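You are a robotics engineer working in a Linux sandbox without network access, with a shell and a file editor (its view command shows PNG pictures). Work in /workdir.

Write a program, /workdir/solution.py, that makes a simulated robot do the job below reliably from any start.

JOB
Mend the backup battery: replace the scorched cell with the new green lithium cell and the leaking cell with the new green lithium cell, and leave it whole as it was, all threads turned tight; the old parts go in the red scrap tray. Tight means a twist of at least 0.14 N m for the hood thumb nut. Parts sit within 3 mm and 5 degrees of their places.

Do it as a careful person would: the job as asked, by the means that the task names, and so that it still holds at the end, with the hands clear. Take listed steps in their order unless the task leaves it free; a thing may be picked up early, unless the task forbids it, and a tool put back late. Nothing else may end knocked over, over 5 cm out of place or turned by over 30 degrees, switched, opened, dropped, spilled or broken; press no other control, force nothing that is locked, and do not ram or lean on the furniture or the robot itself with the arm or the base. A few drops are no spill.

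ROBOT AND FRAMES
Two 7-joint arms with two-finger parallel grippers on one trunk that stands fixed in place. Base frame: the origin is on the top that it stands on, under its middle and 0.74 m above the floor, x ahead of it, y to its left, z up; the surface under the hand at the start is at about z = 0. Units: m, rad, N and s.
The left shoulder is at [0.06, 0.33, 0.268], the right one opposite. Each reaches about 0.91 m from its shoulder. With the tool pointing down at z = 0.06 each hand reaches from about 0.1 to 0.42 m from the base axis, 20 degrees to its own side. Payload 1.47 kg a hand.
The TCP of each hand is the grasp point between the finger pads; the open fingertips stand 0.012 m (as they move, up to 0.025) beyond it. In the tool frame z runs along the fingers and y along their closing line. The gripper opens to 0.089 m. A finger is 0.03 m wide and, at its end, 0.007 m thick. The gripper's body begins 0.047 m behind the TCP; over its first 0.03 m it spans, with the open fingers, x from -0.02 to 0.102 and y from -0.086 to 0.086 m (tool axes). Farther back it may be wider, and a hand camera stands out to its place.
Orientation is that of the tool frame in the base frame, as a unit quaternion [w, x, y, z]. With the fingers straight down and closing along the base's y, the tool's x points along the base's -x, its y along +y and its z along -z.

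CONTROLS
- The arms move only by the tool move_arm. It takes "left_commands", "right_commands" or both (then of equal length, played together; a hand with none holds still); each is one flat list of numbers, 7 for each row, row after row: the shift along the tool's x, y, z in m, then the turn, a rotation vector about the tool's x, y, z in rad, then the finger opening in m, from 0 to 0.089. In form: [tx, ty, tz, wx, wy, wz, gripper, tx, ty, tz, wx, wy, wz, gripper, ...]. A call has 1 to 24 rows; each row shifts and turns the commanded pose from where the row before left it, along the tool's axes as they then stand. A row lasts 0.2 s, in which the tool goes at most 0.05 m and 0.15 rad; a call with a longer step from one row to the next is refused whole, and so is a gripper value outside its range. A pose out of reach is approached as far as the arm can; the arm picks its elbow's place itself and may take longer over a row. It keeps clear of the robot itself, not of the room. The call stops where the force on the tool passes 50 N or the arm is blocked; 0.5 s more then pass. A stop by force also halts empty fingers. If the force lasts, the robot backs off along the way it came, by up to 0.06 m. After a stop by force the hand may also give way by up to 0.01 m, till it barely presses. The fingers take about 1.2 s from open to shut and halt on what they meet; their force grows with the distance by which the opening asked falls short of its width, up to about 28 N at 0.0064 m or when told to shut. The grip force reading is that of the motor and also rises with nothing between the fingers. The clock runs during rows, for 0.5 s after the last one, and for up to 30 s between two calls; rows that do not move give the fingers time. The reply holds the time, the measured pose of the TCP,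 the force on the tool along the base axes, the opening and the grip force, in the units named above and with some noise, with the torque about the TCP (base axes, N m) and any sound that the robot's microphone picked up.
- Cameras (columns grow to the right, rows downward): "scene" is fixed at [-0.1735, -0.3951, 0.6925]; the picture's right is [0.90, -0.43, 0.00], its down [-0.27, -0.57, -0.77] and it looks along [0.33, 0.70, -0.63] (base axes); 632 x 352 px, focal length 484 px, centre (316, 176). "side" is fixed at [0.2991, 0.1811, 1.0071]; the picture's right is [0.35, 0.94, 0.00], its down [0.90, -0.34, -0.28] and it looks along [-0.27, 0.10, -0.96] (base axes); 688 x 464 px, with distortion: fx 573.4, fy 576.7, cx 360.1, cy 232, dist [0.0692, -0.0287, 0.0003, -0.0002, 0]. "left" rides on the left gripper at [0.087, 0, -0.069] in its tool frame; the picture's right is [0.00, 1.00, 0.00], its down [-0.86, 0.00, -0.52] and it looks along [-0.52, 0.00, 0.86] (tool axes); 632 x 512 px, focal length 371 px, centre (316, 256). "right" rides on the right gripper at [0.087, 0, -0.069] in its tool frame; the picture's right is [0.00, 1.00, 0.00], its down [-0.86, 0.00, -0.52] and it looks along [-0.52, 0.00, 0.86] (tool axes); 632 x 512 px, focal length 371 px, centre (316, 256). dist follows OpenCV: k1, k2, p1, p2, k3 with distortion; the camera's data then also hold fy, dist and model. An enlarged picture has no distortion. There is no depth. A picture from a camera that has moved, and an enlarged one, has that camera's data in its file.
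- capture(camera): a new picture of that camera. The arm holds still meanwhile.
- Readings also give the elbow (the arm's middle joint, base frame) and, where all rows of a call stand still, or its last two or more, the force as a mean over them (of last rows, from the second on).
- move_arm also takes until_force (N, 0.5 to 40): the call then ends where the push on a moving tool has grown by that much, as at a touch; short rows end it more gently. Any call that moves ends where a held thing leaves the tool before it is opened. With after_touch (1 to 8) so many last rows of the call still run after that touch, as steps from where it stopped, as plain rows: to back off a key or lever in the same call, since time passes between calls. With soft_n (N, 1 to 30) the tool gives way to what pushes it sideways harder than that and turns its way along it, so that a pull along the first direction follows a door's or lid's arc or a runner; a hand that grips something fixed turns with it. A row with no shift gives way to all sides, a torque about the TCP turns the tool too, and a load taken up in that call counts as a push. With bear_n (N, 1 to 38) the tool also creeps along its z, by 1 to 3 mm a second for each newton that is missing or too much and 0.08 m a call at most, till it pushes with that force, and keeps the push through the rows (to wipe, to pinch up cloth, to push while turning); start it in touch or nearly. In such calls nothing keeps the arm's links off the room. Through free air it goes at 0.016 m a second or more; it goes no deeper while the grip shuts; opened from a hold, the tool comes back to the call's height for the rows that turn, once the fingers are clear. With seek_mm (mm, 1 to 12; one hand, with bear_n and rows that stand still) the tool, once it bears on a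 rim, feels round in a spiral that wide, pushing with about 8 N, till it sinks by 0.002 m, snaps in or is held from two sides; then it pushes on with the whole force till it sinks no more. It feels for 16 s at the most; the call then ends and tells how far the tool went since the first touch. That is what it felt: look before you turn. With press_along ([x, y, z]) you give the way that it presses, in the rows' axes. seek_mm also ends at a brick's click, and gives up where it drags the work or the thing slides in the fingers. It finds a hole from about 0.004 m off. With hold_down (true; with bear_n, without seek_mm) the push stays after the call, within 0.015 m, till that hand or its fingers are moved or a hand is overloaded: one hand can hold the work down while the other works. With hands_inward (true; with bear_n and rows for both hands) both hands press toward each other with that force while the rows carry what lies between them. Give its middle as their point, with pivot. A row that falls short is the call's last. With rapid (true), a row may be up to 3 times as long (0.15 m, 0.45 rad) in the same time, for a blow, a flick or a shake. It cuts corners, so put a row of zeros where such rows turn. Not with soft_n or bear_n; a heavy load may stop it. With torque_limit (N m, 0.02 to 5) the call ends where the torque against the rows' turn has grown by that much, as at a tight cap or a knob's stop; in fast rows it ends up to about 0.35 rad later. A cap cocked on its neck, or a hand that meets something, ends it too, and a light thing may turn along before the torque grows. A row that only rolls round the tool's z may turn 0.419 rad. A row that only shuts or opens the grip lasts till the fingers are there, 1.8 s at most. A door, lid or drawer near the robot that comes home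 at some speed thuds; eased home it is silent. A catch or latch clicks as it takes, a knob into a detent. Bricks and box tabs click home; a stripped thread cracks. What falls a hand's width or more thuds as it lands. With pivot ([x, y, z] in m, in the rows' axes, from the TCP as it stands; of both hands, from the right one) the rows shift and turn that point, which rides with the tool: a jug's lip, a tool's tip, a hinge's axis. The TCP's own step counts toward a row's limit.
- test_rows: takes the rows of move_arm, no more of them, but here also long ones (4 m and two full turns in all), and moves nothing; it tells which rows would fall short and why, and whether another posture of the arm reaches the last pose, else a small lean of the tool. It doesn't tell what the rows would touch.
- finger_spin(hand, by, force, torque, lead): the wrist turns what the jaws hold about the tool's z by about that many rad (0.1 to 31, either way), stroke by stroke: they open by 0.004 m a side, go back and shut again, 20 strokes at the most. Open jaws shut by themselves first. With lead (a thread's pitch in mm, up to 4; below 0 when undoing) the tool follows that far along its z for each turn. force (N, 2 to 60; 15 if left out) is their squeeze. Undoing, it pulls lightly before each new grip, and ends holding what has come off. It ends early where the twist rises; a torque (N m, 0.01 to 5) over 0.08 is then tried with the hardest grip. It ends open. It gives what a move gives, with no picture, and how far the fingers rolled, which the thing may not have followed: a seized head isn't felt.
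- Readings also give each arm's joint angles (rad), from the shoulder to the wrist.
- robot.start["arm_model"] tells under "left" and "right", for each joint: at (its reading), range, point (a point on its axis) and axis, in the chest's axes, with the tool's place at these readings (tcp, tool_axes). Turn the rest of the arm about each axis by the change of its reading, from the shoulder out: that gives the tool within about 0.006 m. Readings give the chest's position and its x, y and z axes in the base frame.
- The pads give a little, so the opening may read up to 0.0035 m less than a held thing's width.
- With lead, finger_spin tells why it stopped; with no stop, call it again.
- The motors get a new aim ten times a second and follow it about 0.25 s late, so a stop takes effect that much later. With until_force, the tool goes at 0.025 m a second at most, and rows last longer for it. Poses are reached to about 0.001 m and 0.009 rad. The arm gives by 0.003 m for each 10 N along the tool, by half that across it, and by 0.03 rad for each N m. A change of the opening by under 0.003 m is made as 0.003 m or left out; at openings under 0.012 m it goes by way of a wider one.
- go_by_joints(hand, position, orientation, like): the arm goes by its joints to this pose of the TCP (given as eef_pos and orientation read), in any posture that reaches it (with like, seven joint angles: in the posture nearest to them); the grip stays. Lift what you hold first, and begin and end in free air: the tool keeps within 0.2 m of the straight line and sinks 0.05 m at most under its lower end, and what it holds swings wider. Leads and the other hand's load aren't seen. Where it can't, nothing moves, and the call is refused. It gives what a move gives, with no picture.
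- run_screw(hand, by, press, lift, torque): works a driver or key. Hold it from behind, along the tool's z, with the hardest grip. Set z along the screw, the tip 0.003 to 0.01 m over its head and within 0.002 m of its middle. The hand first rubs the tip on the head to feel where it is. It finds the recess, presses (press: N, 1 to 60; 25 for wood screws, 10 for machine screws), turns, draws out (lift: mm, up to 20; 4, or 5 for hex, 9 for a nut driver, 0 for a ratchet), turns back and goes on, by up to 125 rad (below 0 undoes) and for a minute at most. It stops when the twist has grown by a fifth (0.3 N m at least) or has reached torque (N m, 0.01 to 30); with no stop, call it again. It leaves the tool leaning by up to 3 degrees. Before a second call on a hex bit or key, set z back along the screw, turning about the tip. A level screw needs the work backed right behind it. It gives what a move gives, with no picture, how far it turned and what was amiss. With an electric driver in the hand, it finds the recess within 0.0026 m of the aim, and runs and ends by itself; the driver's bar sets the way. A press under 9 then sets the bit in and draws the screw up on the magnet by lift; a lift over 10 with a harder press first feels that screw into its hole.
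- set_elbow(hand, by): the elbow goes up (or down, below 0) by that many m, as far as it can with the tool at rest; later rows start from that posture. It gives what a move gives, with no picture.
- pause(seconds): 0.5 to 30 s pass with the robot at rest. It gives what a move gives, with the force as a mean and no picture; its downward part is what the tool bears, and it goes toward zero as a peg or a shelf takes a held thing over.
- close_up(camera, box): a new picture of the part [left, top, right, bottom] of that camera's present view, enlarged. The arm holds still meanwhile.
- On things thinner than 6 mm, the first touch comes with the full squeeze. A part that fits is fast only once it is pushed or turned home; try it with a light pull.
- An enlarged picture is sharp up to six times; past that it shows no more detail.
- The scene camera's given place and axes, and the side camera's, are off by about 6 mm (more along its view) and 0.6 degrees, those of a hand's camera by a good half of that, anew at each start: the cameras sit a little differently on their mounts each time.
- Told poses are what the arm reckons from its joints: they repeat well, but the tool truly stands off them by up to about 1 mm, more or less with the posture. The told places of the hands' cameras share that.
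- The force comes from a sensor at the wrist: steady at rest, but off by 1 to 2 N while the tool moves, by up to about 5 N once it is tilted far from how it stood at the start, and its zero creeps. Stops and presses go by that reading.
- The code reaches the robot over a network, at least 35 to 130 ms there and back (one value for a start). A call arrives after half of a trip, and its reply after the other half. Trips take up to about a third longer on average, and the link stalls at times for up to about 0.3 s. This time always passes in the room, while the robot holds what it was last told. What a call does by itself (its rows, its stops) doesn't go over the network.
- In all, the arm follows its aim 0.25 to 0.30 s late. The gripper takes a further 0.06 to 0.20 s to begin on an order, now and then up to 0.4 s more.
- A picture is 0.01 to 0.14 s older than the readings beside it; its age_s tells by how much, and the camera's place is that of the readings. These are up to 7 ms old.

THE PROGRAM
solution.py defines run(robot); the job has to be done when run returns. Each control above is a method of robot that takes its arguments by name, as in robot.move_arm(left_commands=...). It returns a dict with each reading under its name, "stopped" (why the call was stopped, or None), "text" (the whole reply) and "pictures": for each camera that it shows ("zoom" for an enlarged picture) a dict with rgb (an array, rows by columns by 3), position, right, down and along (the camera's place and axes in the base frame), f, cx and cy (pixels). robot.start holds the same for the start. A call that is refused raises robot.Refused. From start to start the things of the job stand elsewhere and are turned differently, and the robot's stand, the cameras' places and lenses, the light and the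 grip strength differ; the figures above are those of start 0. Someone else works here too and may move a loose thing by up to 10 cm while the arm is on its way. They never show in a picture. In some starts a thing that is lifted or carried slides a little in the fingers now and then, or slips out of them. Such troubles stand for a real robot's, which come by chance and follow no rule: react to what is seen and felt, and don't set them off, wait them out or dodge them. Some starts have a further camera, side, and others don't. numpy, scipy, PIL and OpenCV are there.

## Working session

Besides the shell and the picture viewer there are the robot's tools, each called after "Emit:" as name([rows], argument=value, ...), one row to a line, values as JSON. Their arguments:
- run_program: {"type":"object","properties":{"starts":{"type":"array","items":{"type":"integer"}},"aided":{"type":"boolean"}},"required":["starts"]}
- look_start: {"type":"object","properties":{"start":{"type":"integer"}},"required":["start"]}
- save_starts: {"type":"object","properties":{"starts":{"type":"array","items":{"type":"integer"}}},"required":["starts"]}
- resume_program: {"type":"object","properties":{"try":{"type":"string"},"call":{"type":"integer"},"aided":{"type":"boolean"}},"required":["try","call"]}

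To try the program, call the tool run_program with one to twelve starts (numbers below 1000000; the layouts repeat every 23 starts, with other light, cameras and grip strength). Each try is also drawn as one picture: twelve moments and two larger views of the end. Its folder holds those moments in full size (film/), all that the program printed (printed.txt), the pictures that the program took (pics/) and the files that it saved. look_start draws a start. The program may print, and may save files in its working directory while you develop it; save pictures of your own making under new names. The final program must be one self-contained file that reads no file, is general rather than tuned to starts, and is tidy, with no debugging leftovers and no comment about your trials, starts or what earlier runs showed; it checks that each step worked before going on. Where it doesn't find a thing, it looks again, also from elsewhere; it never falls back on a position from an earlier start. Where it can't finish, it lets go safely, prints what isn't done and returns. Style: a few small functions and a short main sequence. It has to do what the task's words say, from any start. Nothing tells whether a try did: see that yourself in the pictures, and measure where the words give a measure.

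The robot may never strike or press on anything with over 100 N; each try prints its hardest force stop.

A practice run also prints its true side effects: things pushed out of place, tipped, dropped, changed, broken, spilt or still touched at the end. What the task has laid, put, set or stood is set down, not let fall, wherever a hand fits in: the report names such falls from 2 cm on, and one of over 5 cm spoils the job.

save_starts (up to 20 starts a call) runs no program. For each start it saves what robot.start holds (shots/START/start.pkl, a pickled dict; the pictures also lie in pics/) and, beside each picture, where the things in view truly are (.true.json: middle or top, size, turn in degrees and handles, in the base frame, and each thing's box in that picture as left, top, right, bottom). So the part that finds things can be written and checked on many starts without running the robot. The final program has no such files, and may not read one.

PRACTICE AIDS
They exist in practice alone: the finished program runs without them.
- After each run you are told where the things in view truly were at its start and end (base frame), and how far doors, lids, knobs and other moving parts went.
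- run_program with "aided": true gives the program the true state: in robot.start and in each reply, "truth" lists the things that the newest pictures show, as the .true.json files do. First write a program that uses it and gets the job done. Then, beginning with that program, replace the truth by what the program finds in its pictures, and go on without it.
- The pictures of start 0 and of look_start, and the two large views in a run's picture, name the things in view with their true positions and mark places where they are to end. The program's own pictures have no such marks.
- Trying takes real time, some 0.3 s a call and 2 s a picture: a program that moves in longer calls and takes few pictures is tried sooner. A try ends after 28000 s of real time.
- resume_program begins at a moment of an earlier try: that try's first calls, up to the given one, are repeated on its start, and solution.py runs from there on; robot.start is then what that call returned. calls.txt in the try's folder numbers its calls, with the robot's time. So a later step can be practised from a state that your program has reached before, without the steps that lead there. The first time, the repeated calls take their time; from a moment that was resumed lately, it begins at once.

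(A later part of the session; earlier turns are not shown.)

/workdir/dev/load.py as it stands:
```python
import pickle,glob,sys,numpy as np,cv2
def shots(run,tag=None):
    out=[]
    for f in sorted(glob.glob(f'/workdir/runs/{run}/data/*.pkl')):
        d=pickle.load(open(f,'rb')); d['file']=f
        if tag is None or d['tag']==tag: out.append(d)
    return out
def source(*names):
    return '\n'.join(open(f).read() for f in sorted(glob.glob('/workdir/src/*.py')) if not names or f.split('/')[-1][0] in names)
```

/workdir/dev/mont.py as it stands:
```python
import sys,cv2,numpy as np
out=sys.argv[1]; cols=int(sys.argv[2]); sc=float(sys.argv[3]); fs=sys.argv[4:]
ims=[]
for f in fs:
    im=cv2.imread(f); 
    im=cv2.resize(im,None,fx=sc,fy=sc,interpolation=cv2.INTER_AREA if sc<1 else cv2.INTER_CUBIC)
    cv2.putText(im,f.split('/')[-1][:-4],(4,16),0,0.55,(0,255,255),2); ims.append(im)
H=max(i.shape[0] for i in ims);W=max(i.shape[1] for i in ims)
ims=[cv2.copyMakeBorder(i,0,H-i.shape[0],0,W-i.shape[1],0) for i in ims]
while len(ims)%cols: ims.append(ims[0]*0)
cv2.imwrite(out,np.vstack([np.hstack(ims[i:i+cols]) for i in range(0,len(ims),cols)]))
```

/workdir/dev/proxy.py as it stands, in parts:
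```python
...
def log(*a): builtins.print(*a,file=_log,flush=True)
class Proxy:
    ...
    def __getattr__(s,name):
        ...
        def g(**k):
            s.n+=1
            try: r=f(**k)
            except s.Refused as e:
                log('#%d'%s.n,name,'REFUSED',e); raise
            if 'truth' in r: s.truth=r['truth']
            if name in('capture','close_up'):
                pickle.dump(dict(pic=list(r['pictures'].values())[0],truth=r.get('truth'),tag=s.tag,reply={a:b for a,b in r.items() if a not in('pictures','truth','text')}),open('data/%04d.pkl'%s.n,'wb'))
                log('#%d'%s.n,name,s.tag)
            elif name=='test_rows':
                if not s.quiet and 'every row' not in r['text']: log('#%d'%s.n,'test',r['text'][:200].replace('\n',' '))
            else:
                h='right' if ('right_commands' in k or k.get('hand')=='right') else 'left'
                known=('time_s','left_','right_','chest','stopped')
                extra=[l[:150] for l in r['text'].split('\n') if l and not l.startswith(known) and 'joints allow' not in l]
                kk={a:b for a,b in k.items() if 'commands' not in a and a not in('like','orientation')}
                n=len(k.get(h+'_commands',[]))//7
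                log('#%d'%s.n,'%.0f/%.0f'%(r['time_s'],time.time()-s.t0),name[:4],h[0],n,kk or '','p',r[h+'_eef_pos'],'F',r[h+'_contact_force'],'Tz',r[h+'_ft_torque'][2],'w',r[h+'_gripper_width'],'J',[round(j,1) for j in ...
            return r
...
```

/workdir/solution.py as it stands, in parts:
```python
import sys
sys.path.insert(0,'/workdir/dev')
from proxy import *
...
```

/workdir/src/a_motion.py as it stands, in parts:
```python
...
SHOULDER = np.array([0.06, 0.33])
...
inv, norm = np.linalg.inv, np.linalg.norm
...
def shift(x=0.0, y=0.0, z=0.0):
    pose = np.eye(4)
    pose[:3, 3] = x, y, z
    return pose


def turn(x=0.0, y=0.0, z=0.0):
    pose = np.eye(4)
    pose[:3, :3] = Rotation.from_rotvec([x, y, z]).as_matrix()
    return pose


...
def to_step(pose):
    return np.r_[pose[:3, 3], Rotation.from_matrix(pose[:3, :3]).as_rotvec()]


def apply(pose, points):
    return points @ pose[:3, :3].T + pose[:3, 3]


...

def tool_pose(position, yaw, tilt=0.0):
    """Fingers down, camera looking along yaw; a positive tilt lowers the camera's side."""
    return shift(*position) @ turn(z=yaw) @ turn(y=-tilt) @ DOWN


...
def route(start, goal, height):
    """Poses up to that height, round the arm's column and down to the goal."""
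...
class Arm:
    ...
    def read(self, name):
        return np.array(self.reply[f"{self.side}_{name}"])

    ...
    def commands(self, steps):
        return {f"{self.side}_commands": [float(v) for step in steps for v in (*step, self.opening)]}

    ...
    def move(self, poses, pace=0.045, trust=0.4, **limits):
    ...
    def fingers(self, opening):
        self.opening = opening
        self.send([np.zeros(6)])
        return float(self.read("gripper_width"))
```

View /tmp/m.png

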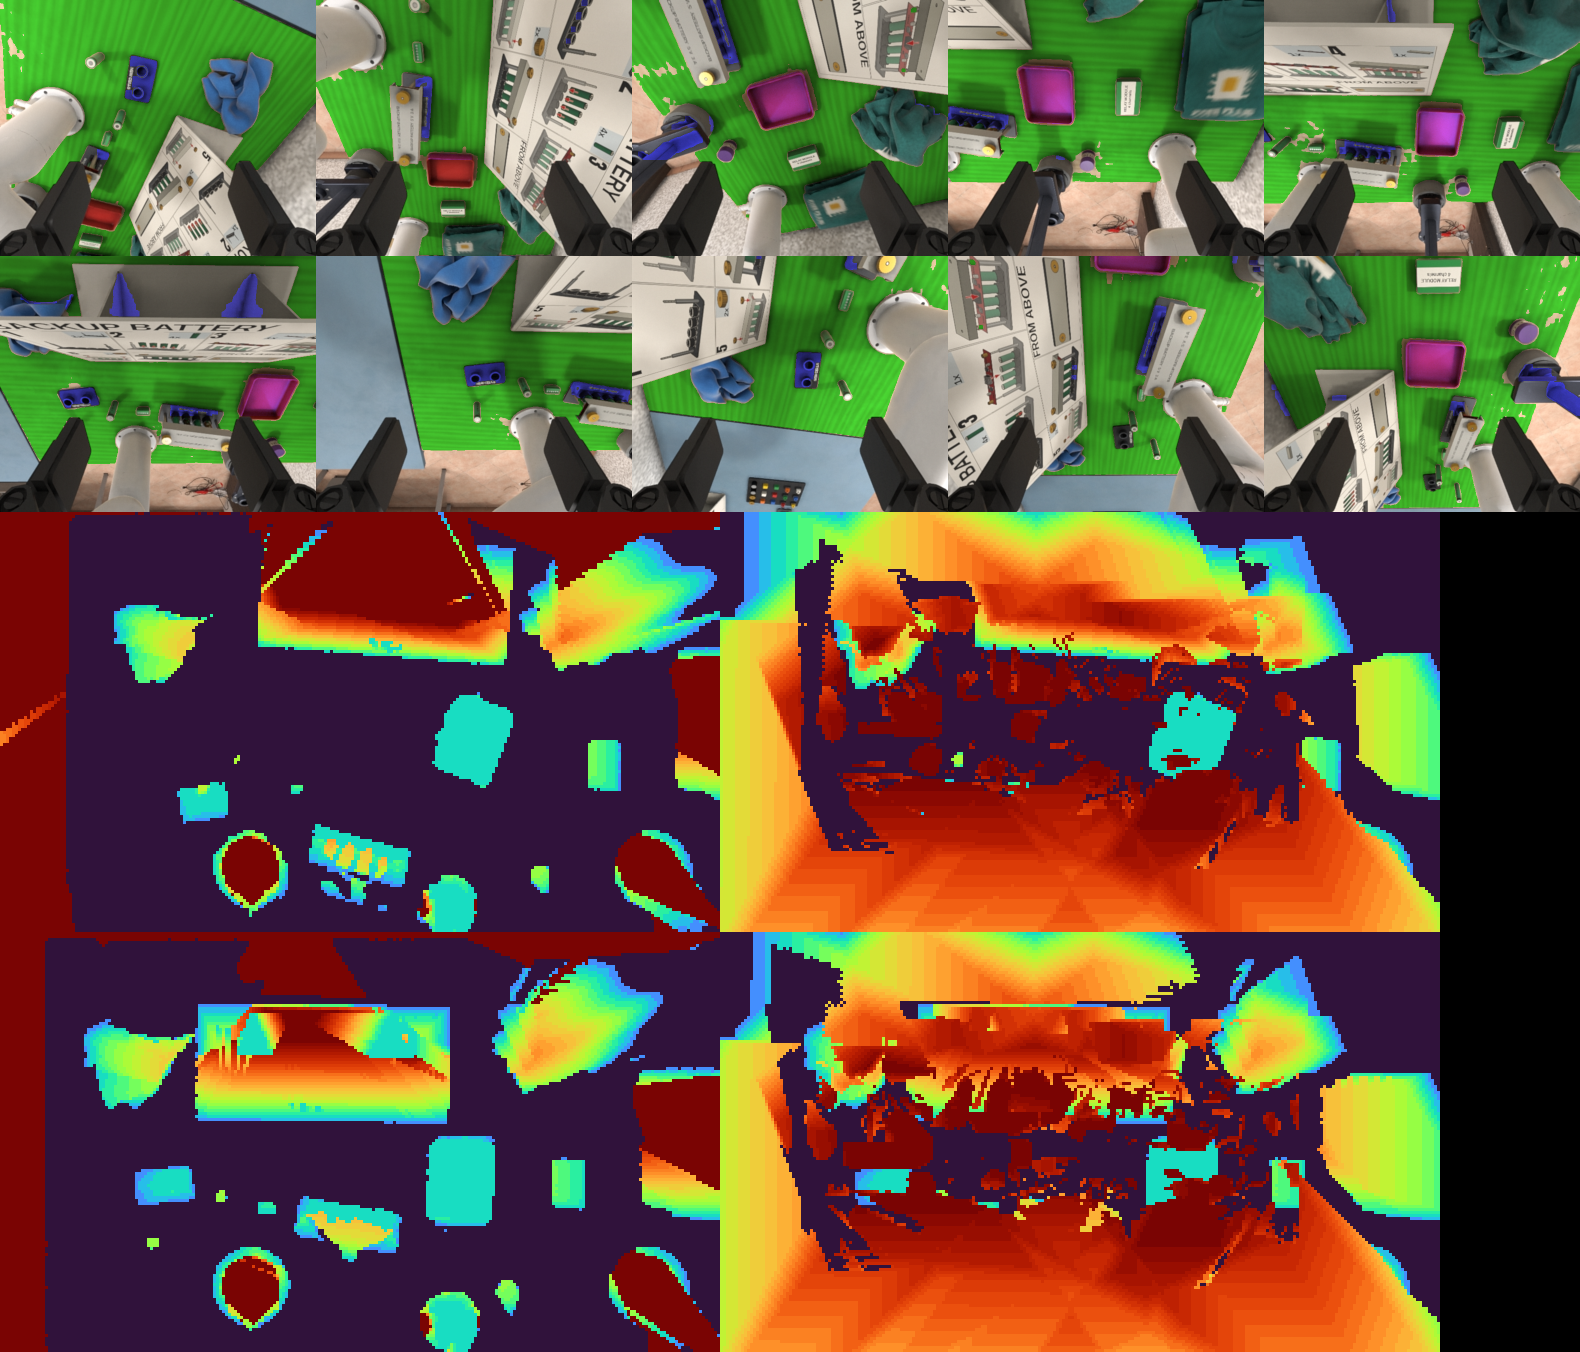

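```bash
cd /workdir; for r in runs/0{05,06,07,08,09,10,11,12,13,14,15,16}_start10; do echo $r $(ls $r/pics/*.png | grep -v "000_\|side\|scene" | xargs -n1 basename | sed 's/.png//'); done; python dev/mont.py /tmp/m.png 5 0.5 $(ls runs/0{06,07,08,09}_start10/pics/*.png | grep -v "000_\|side\|scene" | head -30)
```

```text
runs/005_start10 010_left 016_left 022_left 028_left 034_left 040_left 046_left 052_left 057_left 059_left 062_left 065_left 068_left
runs/006_start10 069_left 071_zoom 076_zoom 082_left 085_left 088_left 096_left 098_left 101_left 104_left
runs/007_start10 114_left 117_zoom 119_left 120_zoom 123_left 127_left 130_left 132_zoom
runs/008_start10 128_left 138_left 140_left 141_zoom 144_left 151_left 154_left 160_left
runs/009_start10 161_left 195_left 201_left 209_left 216_left 223_left 230_left 238_left 245_left 252_left 259_left 266_left
runs/010_start10 197_left
runs/011_start10 198_left 203_left 210_left 214_left 227_zoom 229_left 236_left 244_left 251_left 258_left 265_left 272_left 279_left 287_left 293_zoom 295_left
runs/012_start10 227_left 233_zoom 235_left 243_left 250_left 257_left 264_left 271_left 278_left 286_left 293_left 296_zoom 298_left
runs/013_start10 306_left 309_left 324_zoom 326_left 327_zoom 330_left 333_left 341_left 347_zoom 349_left 351_left
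runs/014_start10 353_left 355_left 373_left
runs/015_start10 354_left 356_left 363_left 370_left 377_left 385_left 399_left 404_left 421_left
runs/016_start10 020_left 032_left 050_left 060_left 064_left
```

View /tmp/m.png

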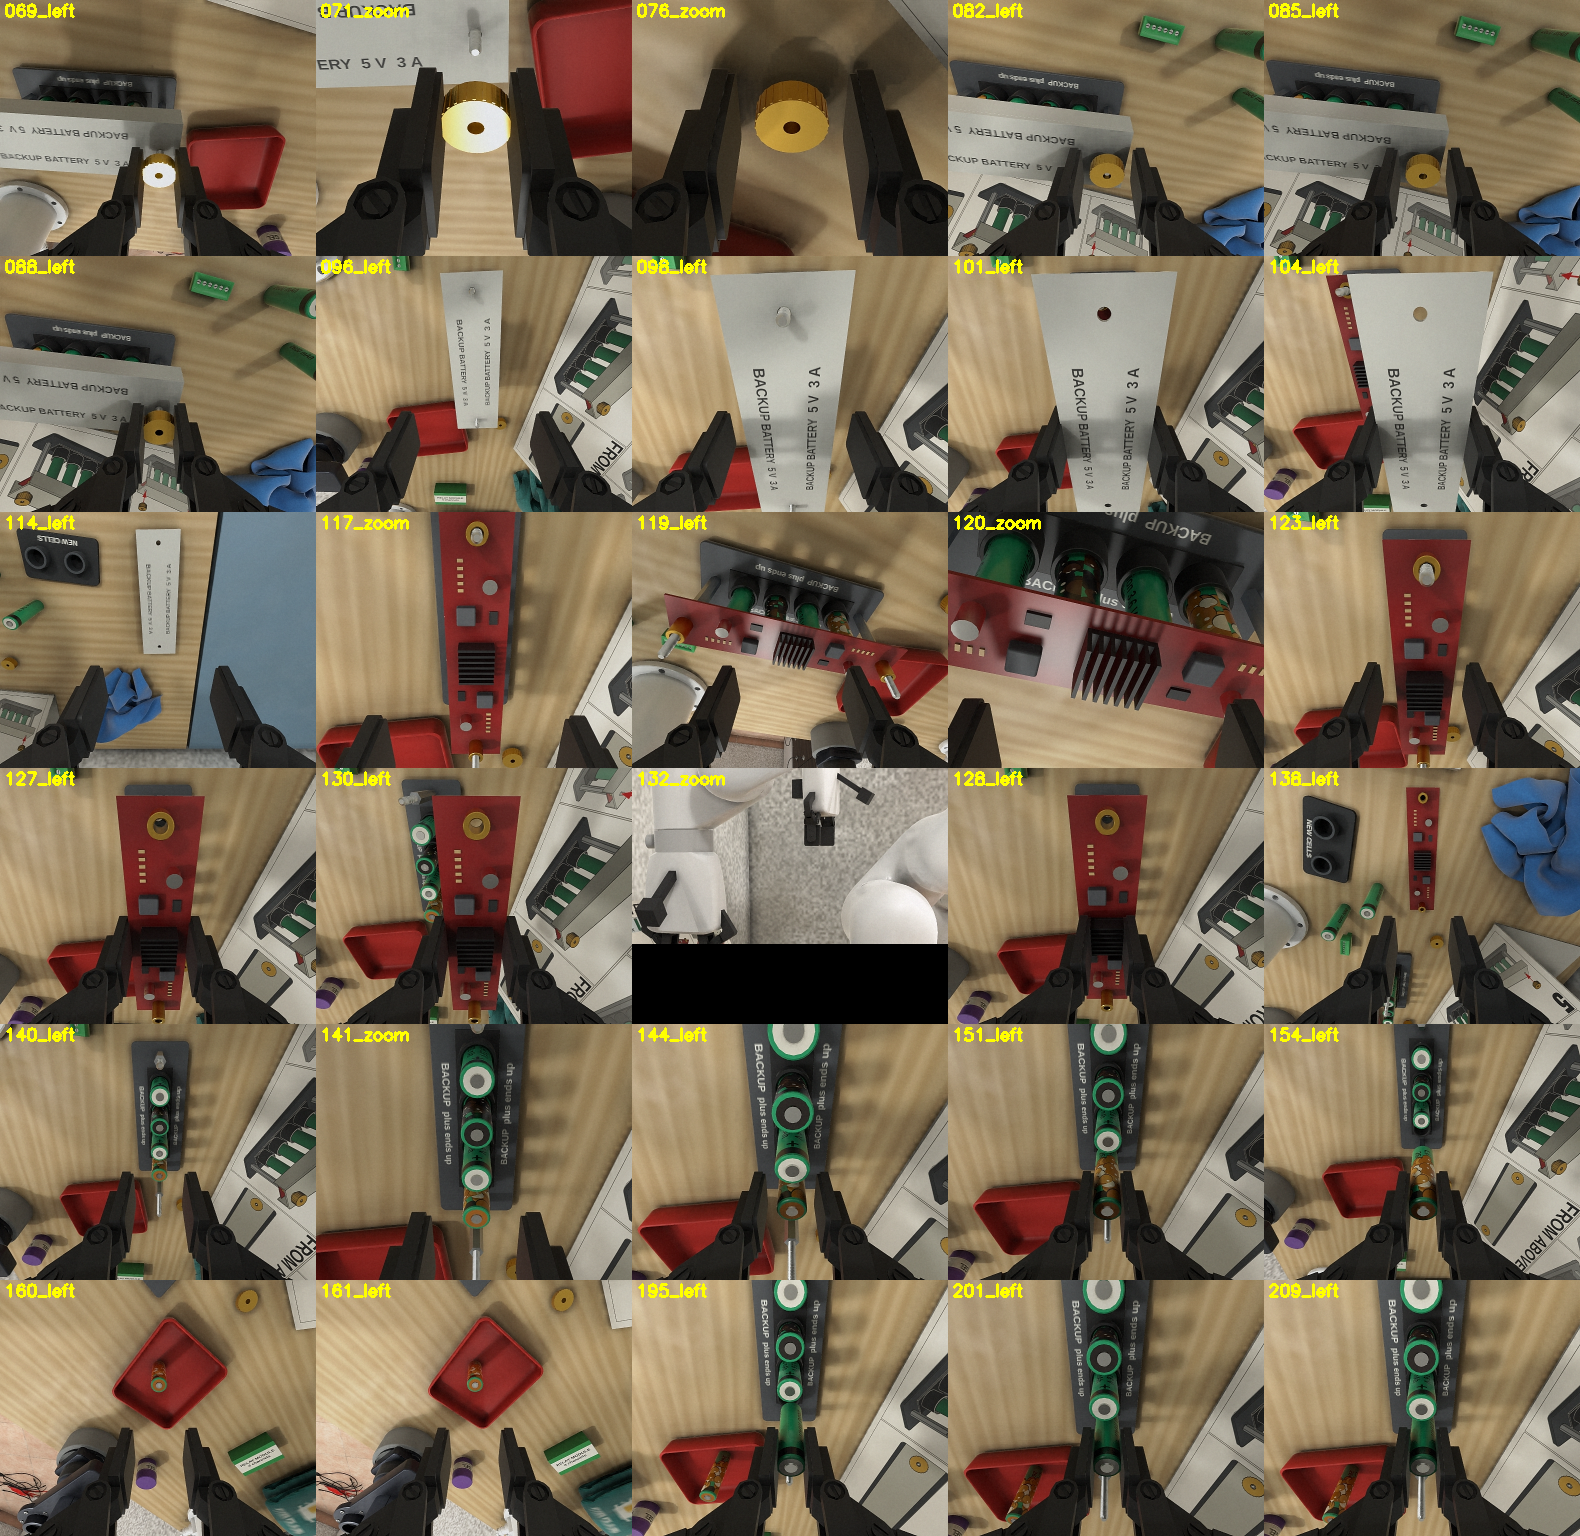

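```bash
cd /workdir; sed -i "s/and 'joints allow' not in l\]/and 'joints allow' not in l and 'head pan' not in l]/" dev/proxy.py; python - <<'EOF'
s=open('solution.py').read()
s+='''
                L.robot.close_up(camera='left',box=[158,60,474,316])
    robot.tag='reach'; robot.quiet=True
    L.move(route(L.aim,tool_pose([0.27,0.36,0.2],np.pi),0.2))
    L.reply=robot.set_elbow(hand='left',by=0.3)
    L.fingers(0.034)
    def test(g,h):
        r=route(L.aim,g,h); steps=[to_step(inv(a)@b) for a,b in zip([L.aim]+r,r)]
        t=robot.test_rows(**L.commands(steps))['text']
        return '.' if 'every row' in t else ('b' if "robot's body" in t else 'j' if 'joint' in t else 'r')
    if robot.start['left_eef_pos'][0]<0.44 and robot.start['left_eef_pos'][0]>0.42:
      for az in (0,):
        for z,h in ((0.121,0.16),(0.06,0.11),(0.02,0.08)):
          for r in (0.10,0.12,0.14,0.16,0.17,0.18,0.19) if z<0.1 else (0.15,0.16,0.17,0.18,0.19):
            p=SHOULDER+r*np.array([np.cos(rad(az)),np.sin(rad(az))])
            out=[]
            for tilt in ((0,) if z>0.1 else (-45,-30,0,15,30,45)):
                ths=(40,60,90,120,150,180,210,240,270,300,320) if tilt==0 else (20,40,60,300,320,340) if tilt<0 else (120,150,180,210,240)
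                out.append('%d:'%tilt+''.join(test(tool_pose([*p,z],rad(az-th),rad(tilt)),h) for th in ths))
            log('REACH z',z,'r',r,' '.join(out))
'''
open('solution.py','w').write(s)
EOF
```

```text
(no output)
```

Emit:
run_program(starts=[15,22], aided=true)

```text
start 15: the program ran to its end; ended at 125 s after 646 calls; force stops 0; side effects: none; picture: runs/019_start15/film.png
truly, at the start (base frame, m): backup battery base middle [0.281, 0.09, 0.054], turned -72.0 degrees; green lithium cell middle [0.267, 0.133, 0.043], turned -72.0 degrees; green lithium cell middle [0.15, 0.251, 0.009], turned -79.0 degrees; green lithium cell middle [0.286, 0.076, 0.043], turned -72.0 degrees; green lithium cell middle [0.25, 0.392, 0.009], turned 165.0 degrees; grey battery hood middle [0.281, 0.09, 0.082], turned -72.0 degrees; hood thumb nut middle [0.258, 0.161, 0.1], turned -72.0 degrees; hood thumb nut middle [0.304, 0.02, 0.1], turned -72.0 degrees; scorched cell middle [0.276, 0.105, 0.043], turned -72.0 degrees; leaking cell middle [0.295, 0.047, 0.043], turned -72.0 degrees; red scrap tray top [0.236, -0.091, 0.004], turned 87.0 degrees; battery leaflet middle [0.478, 0.089, 0.133], turned -95.0 degrees; blue cloth middle [0.43, 0.425, 0.022], its own corners [[0.35, 0.465, 0.009], [0.375, 0.435, 0.001], [0.477, 0.326, 0.001], [0.423, 0.507, 0.006]], 21% lying open; teal t-shirt middle [0.479, -0.283, 0.035], its own corners (two of the hem, then the upper outer ends) [[0.56, -0.287, 0.002], [0.484, -0.306, 0.001], [0.463, -0.184, 0.001], [0.54, -0.356, 0.003]], the middle of its top edge [0.387, -0.23, 0.002], 17% lying open; red scrap tray middle [0.236, -0.091, 0.014], turned -93.0 degrees; new cell holder middle [0.216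, 0.309, 0.01], turned -96.0 degrees
truly, at the end (base frame, m): backup battery base middle [0.281, 0.09, 0.054], turned -72.0 degrees; green lithium cell middle [0.267, 0.133, 0.043], turned -72.0 degrees; green lithium cell middle [0.15, 0.251, 0.009], turned -79.0 degrees; green lithium cell middle [0.286, 0.076, 0.043], turned -72.0 degrees; green lithium cell middle [0.25, 0.392, 0.009], turned 165.0 degrees; grey battery hood middle [0.281, 0.09, 0.082], turned -72.0 degrees; hood thumb nut middle [0.258, 0.161, 0.1], turned -72.0 degrees; hood thumb nut middle [0.304, 0.02, 0.1], turned -72.0 degrees; scorched cell middle [0.276, 0.105, 0.043], turned -72.0 degrees; leaking cell middle [0.295, 0.047, 0.043], turned -72.0 degrees; red scrap tray top [0.236, -0.091, 0.004], turned 87.0 degrees; new cell holder middle [0.216, 0.309, 0.01], turned -96.0 degrees; blue cloth middle [0.43, 0.425, 0.022], its own corners [[0.35, 0.465, 0.009], [0.375, 0.435, 0.001], [0.477, 0.326, 0.001], [0.423, 0.507, 0.006]], 21% lying open; six pole terminal middle [0.188, 0.202, 0.011], turned -92.0 degrees; folded teal t-shirt middle [0.293, -0.511, 0.031], turned -89.0 degrees; battery leaflet middle [0.478, 0.089, 0.133], turned -95.0 degrees

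start 22: the program ran to its end; ended at 78 s after 59 calls; force stops 0; side effects: none; picture: runs/019_start22/film.png
truly, at the start (base frame, m): backup battery base middle [0.278, 0.083, 0.054], turned -82.0 degrees; green lithium cell middle [0.13, 0.259, 0.009], turned -84.0 degrees; green lithium cell middle [0.261, 0.347, 0.009], turned -91.0 degrees; grey battery hood middle [0.278, 0.083, 0.082], turned -82.0 degrees; hood thumb nut middle [0.268, 0.157, 0.1], turned -82.0 degrees; hood thumb nut middle [0.288, 0.01, 0.1], turned -82.0 degrees; red scrap tray top [0.135, -0.054, 0.004], turned -16.0 degrees; battery leaflet middle [0.448, 0.048, 0.133], turned -90.0 degrees; blue cloth middle [0.43, 0.425, 0.022], its own corners [[0.35, 0.465, 0.009], [0.375, 0.435, 0.001], [0.477, 0.326, 0.001], [0.423, 0.507, 0.006]], 21% lying open; teal t-shirt middle [0.479, -0.283, 0.035], its own corners (two of the hem, then the upper outer ends) [[0.56, -0.287, 0.002], [0.484, -0.306, 0.001], [0.463, -0.184, 0.001], [0.54, -0.356, 0.003]], the middle of its top edge [0.387, -0.23, 0.002], 17% lying open; new cell holder middle [0.198, 0.304, 0.01], turned -91.0 degrees
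truly, at the end (base frame, m): backup battery base middle [0.278, 0.083, 0.054], turned -82.0 degrees; green lithium cell middle [0.13, 0.259, 0.009], turned -84.0 degrees; green lithium cell middle [0.261, 0.347, 0.009], turned -91.0 degrees; grey battery hood middle [0.278, 0.083, 0.082], turned -82.0 degrees; hood thumb nut middle [0.268, 0.157, 0.1], turned -82.0 degrees; hood thumb nut middle [0.288, 0.01, 0.1], turned -82.0 degrees; red scrap tray top [0.135, -0.054, 0.004], turned -16.0 degrees; new cell holder middle [0.198, 0.304, 0.01], turned -91.0 degrees; blue cloth middle [0.43, 0.425, 0.022], its own corners [[0.35, 0.465, 0.009], [0.375, 0.435, 0.001], [0.477, 0.326, 0.001], [0.423, 0.507, 0.006]], 21% lying open; six pole terminal middle [0.188, 0.202, 0.011], turned -92.0 degrees; folded teal t-shirt middle [0.293, -0.511, 0.031], turned -89.0 degrees; folded teal t-shirt middle [0.302, -0.506, 0.01], turned -91.0 degrees; battery leaflet middle [0.448, 0.048, 0.133], turned -90.0 degrees; relay box middle [0.228, -0.298, 0.013], turned -90.0 degrees; teal t-shirt middle [0.479, -0.283, 0.035], its own corners (two of the hem, then the upper outer ends) [[0.56, -0.287, 0.002], [0.484, -0.306, 0.001], [0.463, -0.184, 0.001], [0.54, -0.356, 0.003]], the middle of its top edge [0.387, -0.23, 0.002], 17% lying open
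```

```bash
cd /workdir; grep "REACH\|set_" runs/019_start15/log.txt; grep -B1 "set_" runs/019_start22/log.txt; python dev/mont.py /tmp/m.png 4 0.6 $(ls runs/019_start*/pics/*_zoom.png)
```

```text
#58 77/32 set_ l 0 {'hand': 'left', 'by': 0.3} p [0.2701, 0.36, 0.1995] F [-0.2, 0.3, -0.1] Tz -0.01 w 0.0888 J [-0.3, -1.0, 0.2, 2.9, 0.1, 1.3, -0.3]  left hand out of reach, approached as far as the arm can: row 1
REACH z 0.121 r 0.15 0:...........
REACH z 0.121 r 0.16 0:...........
REACH z 0.121 r 0.17 0:...........
REACH z 0.121 r 0.18 0:...........
REACH z 0.121 r 0.19 0:...........
REACH z 0.06 r 0.1 -45:bbbbbb -30:bbbbbb 0:jbbjjjjjbbj 15:bbbbb 30:bbbbb 45:bbbbb
REACH z 0.06 r 0.12 -45:.b..b. -30:b....b 0:jjbjjjjjbbj 15:..... 30:..... 45:.b.b.
REACH z 0.06 r 0.14 -45:...... -30:...... 0:jjjjjjjjjjj 15:..... 30:..... 45:.....
REACH z 0.06 r 0.16 -45:...... -30:...... 0:jjjjjjjjjjj 15:..... 30:..... 45:.....
REACH z 0.06 r 0.17 -45:...... -30:...... 0:j.......... 15:..... 30:..... 45:.....
REACH z 0.06 r 0.18 -45:...... -30:...... 0:........... 15:..... 30:..... 45:.....
REACH z 0.06 r 0.19 -45:...... -30:...... 0:........... 15:..... 30:..... 45:.....
REACH z 0.02 r 0.1 -45:bjjbbb -30:bbbbbb 0:jjjjjjjjjjj 15:bbbbb 30:bbbbb 45:bbbbb
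REACH z 0.02 r 0.12 -45:jjj.b. -30:b....b 0:jjjjjjjjjjj 15:j...b 30:..... 45:.b.b.
REACH z 0.02 r 0.14 -45:jjj... -30:...... 0:jjjjjjjjjjj 15:..... 30:..... 45:.....
REACH z 0.02 r 0.16 -45:.jj... -30:...... 0:jjjjjjjjjjj 15:..... 30:..... 45:.....
REACH z 0.02 r 0.17 -45:.jj... -30:...... 0:jjjjjjjjjjj 15:..... 30:..... 45:.....
REACH z 0.02 r 0.18 -45:.jj... -30:...... 0:j.......... 15:..... 30:..... 45:.....
REACH z 0.02 r 0.19 -45:..j... -30:...... 0:b.......... 15:..... 30:..... 45:.....
#57 75/31 move l 8  p [0.2701, 0.3603, 0.2002] F [-0.2, 0.1, 0.2] Tz 0.0 w 0.0888 J [-2.3, 1.3, 2.4, 2.8, -0.7, 1.6, 0.6] 
#58 76/32 set_ l 0 {'hand': 'left', 'by': 0.3} p [0.2703, 0.36, 0.2001] F [-0.1, 0.0, 0.3] Tz 0.0 w 0.0888 J [-3.1, 1.0, 2.9, 2.9, -0.2, 1.3, 0.0]  left hand out of reach, approached as far as the arm can: row 1
```

View /tmp/m.png

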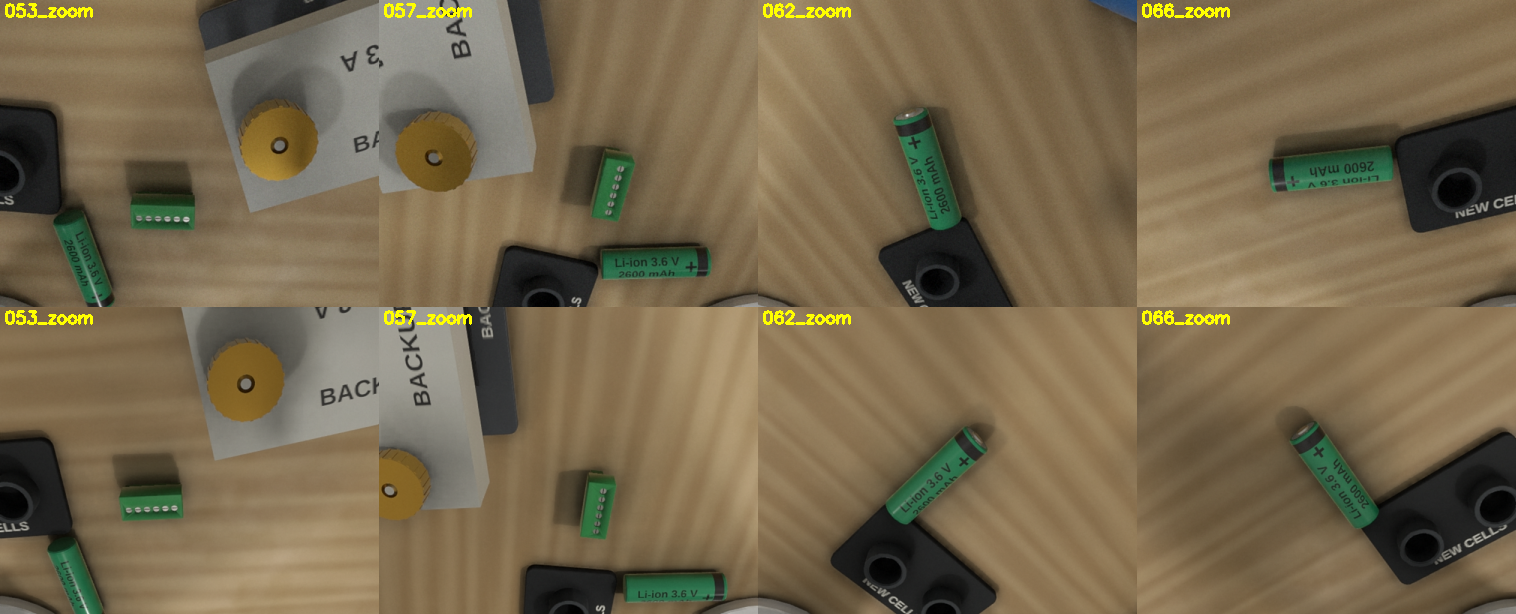

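```bash
cd /workdir; for r in 019_start22 019_start15; do grep " move l" runs/$r/log.txt | sed 's/ F \[.*J/ J/' | cut -c1-120 | tail -n +3 | head -21; echo; done
```

```text
#6 13/5 move l 12  p [0.2794, 0.0499, 0.3396] J [-0.3, -0.7, 0.8, 2.1, 0.5, 1.6, 1.6] 
#8 16/6 move l 12  p [0.2996, -0.1499, 0.3399] J [-1.1, -0.4, 2.0, 1.4, 0.4, 1.5, 0.9] 
#10 19/7 move l 10  p [0.4, 0.0201, 0.3392] J [-1.0, 0.3, 1.9, 1.8, -0.3, 1.4, 0.9] 
#12 22/9 move l 12  p [0.4301, 0.2598, 0.3398] J [-1.5, 0.8, 2.2, 2.0, -0.6, 1.7, 0.8] 
#14 24/10 move l 8  p [0.3598, 0.5001, 0.3403] J [-2.0, 1.2, 2.3, 2.1, -0.8, 2.0, 0.4] 
#16 28/11 move l 14  p [0.2904, 0.3599, 0.3401] J [-1.6, 1.4, 2.6, 2.3, -0.7, 2.1, -0.4] 
#18 31/13 move l 12  p [0.2813, 0.1195, 0.3403] J [-1.2, 0.9, 2.4, 2.2, -0.6, 1.7, -0.2] 
#20 34/14 move l 12  p [0.2613, -0.1199, 0.3406] J [-0.7, -0.2, 1.8, 1.7, 0.2, 1.5, -0.6] 
#23 38/15 move l 13  p [0.2889, 0.0094, 0.2206] J [-0.9, 0.6, 2.0, 2.3, -0.6, 1.2, -1.1] 
#26 41/17 move l 14  p [0.2887, 0.0094, 0.2202] J [-1.2, 0.4, 2.3, 2.3, -0.3, 1.1, 0.3] 
#29 45/18 move l 14  p [0.289, 0.0097, 0.2206] J [-1.5, 0.3, 2.5, 2.3, -0.2, 1.1, 1.7] 
#32 47/19 move l 4  p [0.2884, 0.0095, 0.1403] J [-1.5, 0.2, 2.4, 2.4, -0.1, 0.8, 1.7] 
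#35 50/20 move l 14  p [0.2885, 0.0098, 0.1396] J [-1.3, 0.2, 2.2, 2.4, -0.2, 0.8, 0.2] 
#38 54/22 move l 14  p [0.2884, 0.0101, 0.1404] J [-1.0, 0.3, 2.0, 2.4, -0.4, 0.9, -1.3] 
#40 55/23 move l 2  p [0.2886, 0.01, 0.2004] J [-1.1, 0.4, 2.2, 2.3, -0.4, 1.1, -1.2] 
#42 60/24 move l 22  p [0.2078, 0.1799, 0.1699] J [-1.9, 1.0, 2.7, 2.9, -0.4, 1.3, 1.1] 
#46 64/26 move l 14  p [0.2075, 0.1797, 0.1695] J [-1.5, 1.2, 2.4, 2.9, -0.7, 1.4, -0.0] 
#50 69/28 move l 20  p [0.2702, 0.3477, 0.17] J [-2.5, 1.2, 2.5, 2.9, -0.6, 1.4, 1.3] 
#54 73/30 move l 14  p [0.2701, 0.3472, 0.1705] J [-2.2, 1.5, 2.3, 2.9, -0.8, 1.7, 0.1] 
#57 75/31 move l 8  p [0.2701, 0.3603, 0.2002] J [-2.3, 1.3, 2.4, 2.8, -0.7, 1.6, 0.6] 
#59 78/32 move l 1  p [0.2703, 0.36, 0.1999] J [-3.1, 1.0, 2.9, 2.9, -0.2, 1.3, 0.0] 

#6 14/5 move l 12  p [0.2797, 0.0495, 0.3403] J [0.0, -0.6, 0.7, 2.1, 0.3, 1.5, 1.8] 
#8 17/6 move l 12  p [0.3004, -0.1504, 0.3405] J [0.3, 0.3, 1.0, 1.4, -0.3, 1.5, 1.3] 
#10 20/7 move l 10  p [0.3994, 0.0209, 0.3396] J [-0.1, -0.1, 0.8, 1.8, 0.1, 1.4, 0.7] 
#12 23/9 move l 12  p [0.4292, 0.2605, 0.3398] J [-0.3, -0.4, 0.4, 2.1, 0.1, 1.4, 0.1] 
#14 26/10 move l 12  p [0.3589, 0.5004, 0.3391] J [-0.4, -0.5, -0.1, 2.2, -0.0, 1.4, -0.5] 
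#16 29/12 move l 14  p [0.2897, 0.3598, 0.3398] J [-0.0, -0.8, -0.1, 2.4, -0.0, 1.6, -1.5] 
#18 32/13 move l 12  p [0.2801, 0.1195, 0.3405] J [0.2, -0.7, 0.4, 2.2, 0.3, 1.5, -1.1] 
#20 36/14 move l 12  p [0.2606, -0.1196, 0.3404] J [0.2, 0.1, 1.0, 1.7, -0.1, 1.4, -0.4] 
#23 39/16 move l 13  p [0.304, 0.0197, 0.2199] J [0.1, -0.3, 0.7, 2.3, 0.2, 1.1, -1.8] 
#26 42/17 move l 14  p [0.3042, 0.0193, 0.2201] J [-0.2, -0.4, 1.0, 2.3, 0.4, 1.1, -0.3] 
#29 46/18 move l 14  p [0.3045, 0.0198, 0.2201] J [-0.5, -0.7, 1.1, 2.3, 0.7, 1.3, 1.0] 
#32 48/19 move l 4  p [0.3041, 0.0196, 0.1401] J [-0.6, -0.7, 1.4, 2.4, 0.8, 1.1, 1.0] 
#35 51/21 move l 14  p [0.304, 0.0198, 0.1399] J [-0.3, -0.4, 1.2, 2.4, 0.4, 0.9, -0.3] 
#38 55/22 move l 14  p [0.3043, 0.0195, 0.1403] J [-0.0, -0.2, 0.9, 2.4, 0.2, 0.8, -1.7] 
#40 56/23 move l 2  p [0.3043, 0.0196, 0.1998] J [-0.0, -0.3, 0.9, 2.3, 0.3, 1.0, -1.8] 
#42 61/25 move l 22  p [0.2179, 0.1916, 0.1702] J [-0.2, -1.3, 0.8, 2.9, 0.7, 1.5, -0.0] 
#46 65/27 move l 14  p [0.2178, 0.1914, 0.1702] J [0.2, -1.1, 0.5, 2.9, 0.5, 1.3, -1.1] 
#50 70/29 move l 22  p [0.2593, 0.3955, 0.1702] J [-0.9, -1.1, 0.5, 2.9, 0.5, 1.3, 0.2] 
#54 74/31 move l 14  p [0.2595, 0.3955, 0.17] J [-0.5, -1.0, 0.2, 2.9, 0.2, 1.2, -0.9] 
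#57 76/32 move l 6  p [0.2703, 0.3599, 0.1999] J [-0.6, -1.1, 0.4, 2.8, 0.3, 1.3, -0.5] 
#59 79/33 move l 1  p [0.27, 0.3601, 0.1995] J [-0.3, -1.0, 0.2, 2.9, 0.2, 1.3, -0.3] 
```

```bash
cd /workdir; cat >> dev/load.py <<'EOF'
import json
def pic(path):
    p=json.load(open(path+'.json')); p={k:(np.array(v) if isinstance(v,list) else v) for k,v in p.items()}
    p['rgb']=cv2.imread(path+'.png')[...,::-1].copy(); return p
EOF
cat > /tmp/t3.py <<'EOF'
import sys; sys.path.insert(0,'/workdir/dev')
from load import *
exec(source('a'))
def cam(p):
    T=np.eye(4); T[:3,:3]=np.array([p['right'],p['down'],p['along']]).T; T[:3,3]=p['position']; return T
def proj(p,X):
    q=apply(inv(cam(p)),X); return q[...,:2]/q[...,2:]*p['f']+[p['cx']-.5,p['cy']-.5]
B=shift(0.278,0.198)@turn(z=np.radians(-88))
out=[]
for f,z,x0,x1 in (('007_start10/pics/117_zoom',0.0766,-0.1,0.1),('007_start10/pics/123_left',0.0766,-0.1,0.1),('008_start10/pics/141_zoom',0.075,-0.1,0.1),('008_start10/pics/141_zoom',0.008,-0.1,0.1),('006_start10/pics/096_left',0.094,-0.1,0.1)):
    p=pic('/workdir/runs/'+f)
    xs=np.arange(x0,x1,0.000135); ys=np.arange(0.02,-0.02,-0.000135)*1.0
    if z<0.01 or z>0.09: ys=np.arange(0.04,-0.04,-0.000135)
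    G=np.stack([*np.meshgrid(xs,ys),np.full((len(ys),len(xs)),z)],-1)
    uv=proj(p,apply(B,G)).astype(np.float32)
    im=cv2.remap(p['rgb'],uv[...,0],uv[...,1],cv2.INTER_CUBIC)
    im=(255*(im/255.)**0.7).astype(np.uint8)
    for x in range(-100,100,10): u=int((x/1000-x0)/0.000135); cv2.line(im,(u,0),(u,8),(255,255,0)); cv2.putText(im,str(x),(u-10,20),0,0.4,(255,255,0))
    if len(im)>400: im=im[:330]
    out.append(im)
cv2.imwrite('/tmp/m.png',np.vstack(out)[...,::-1])
EOF
python /tmp/t3.py
```

```text
(no output)
```

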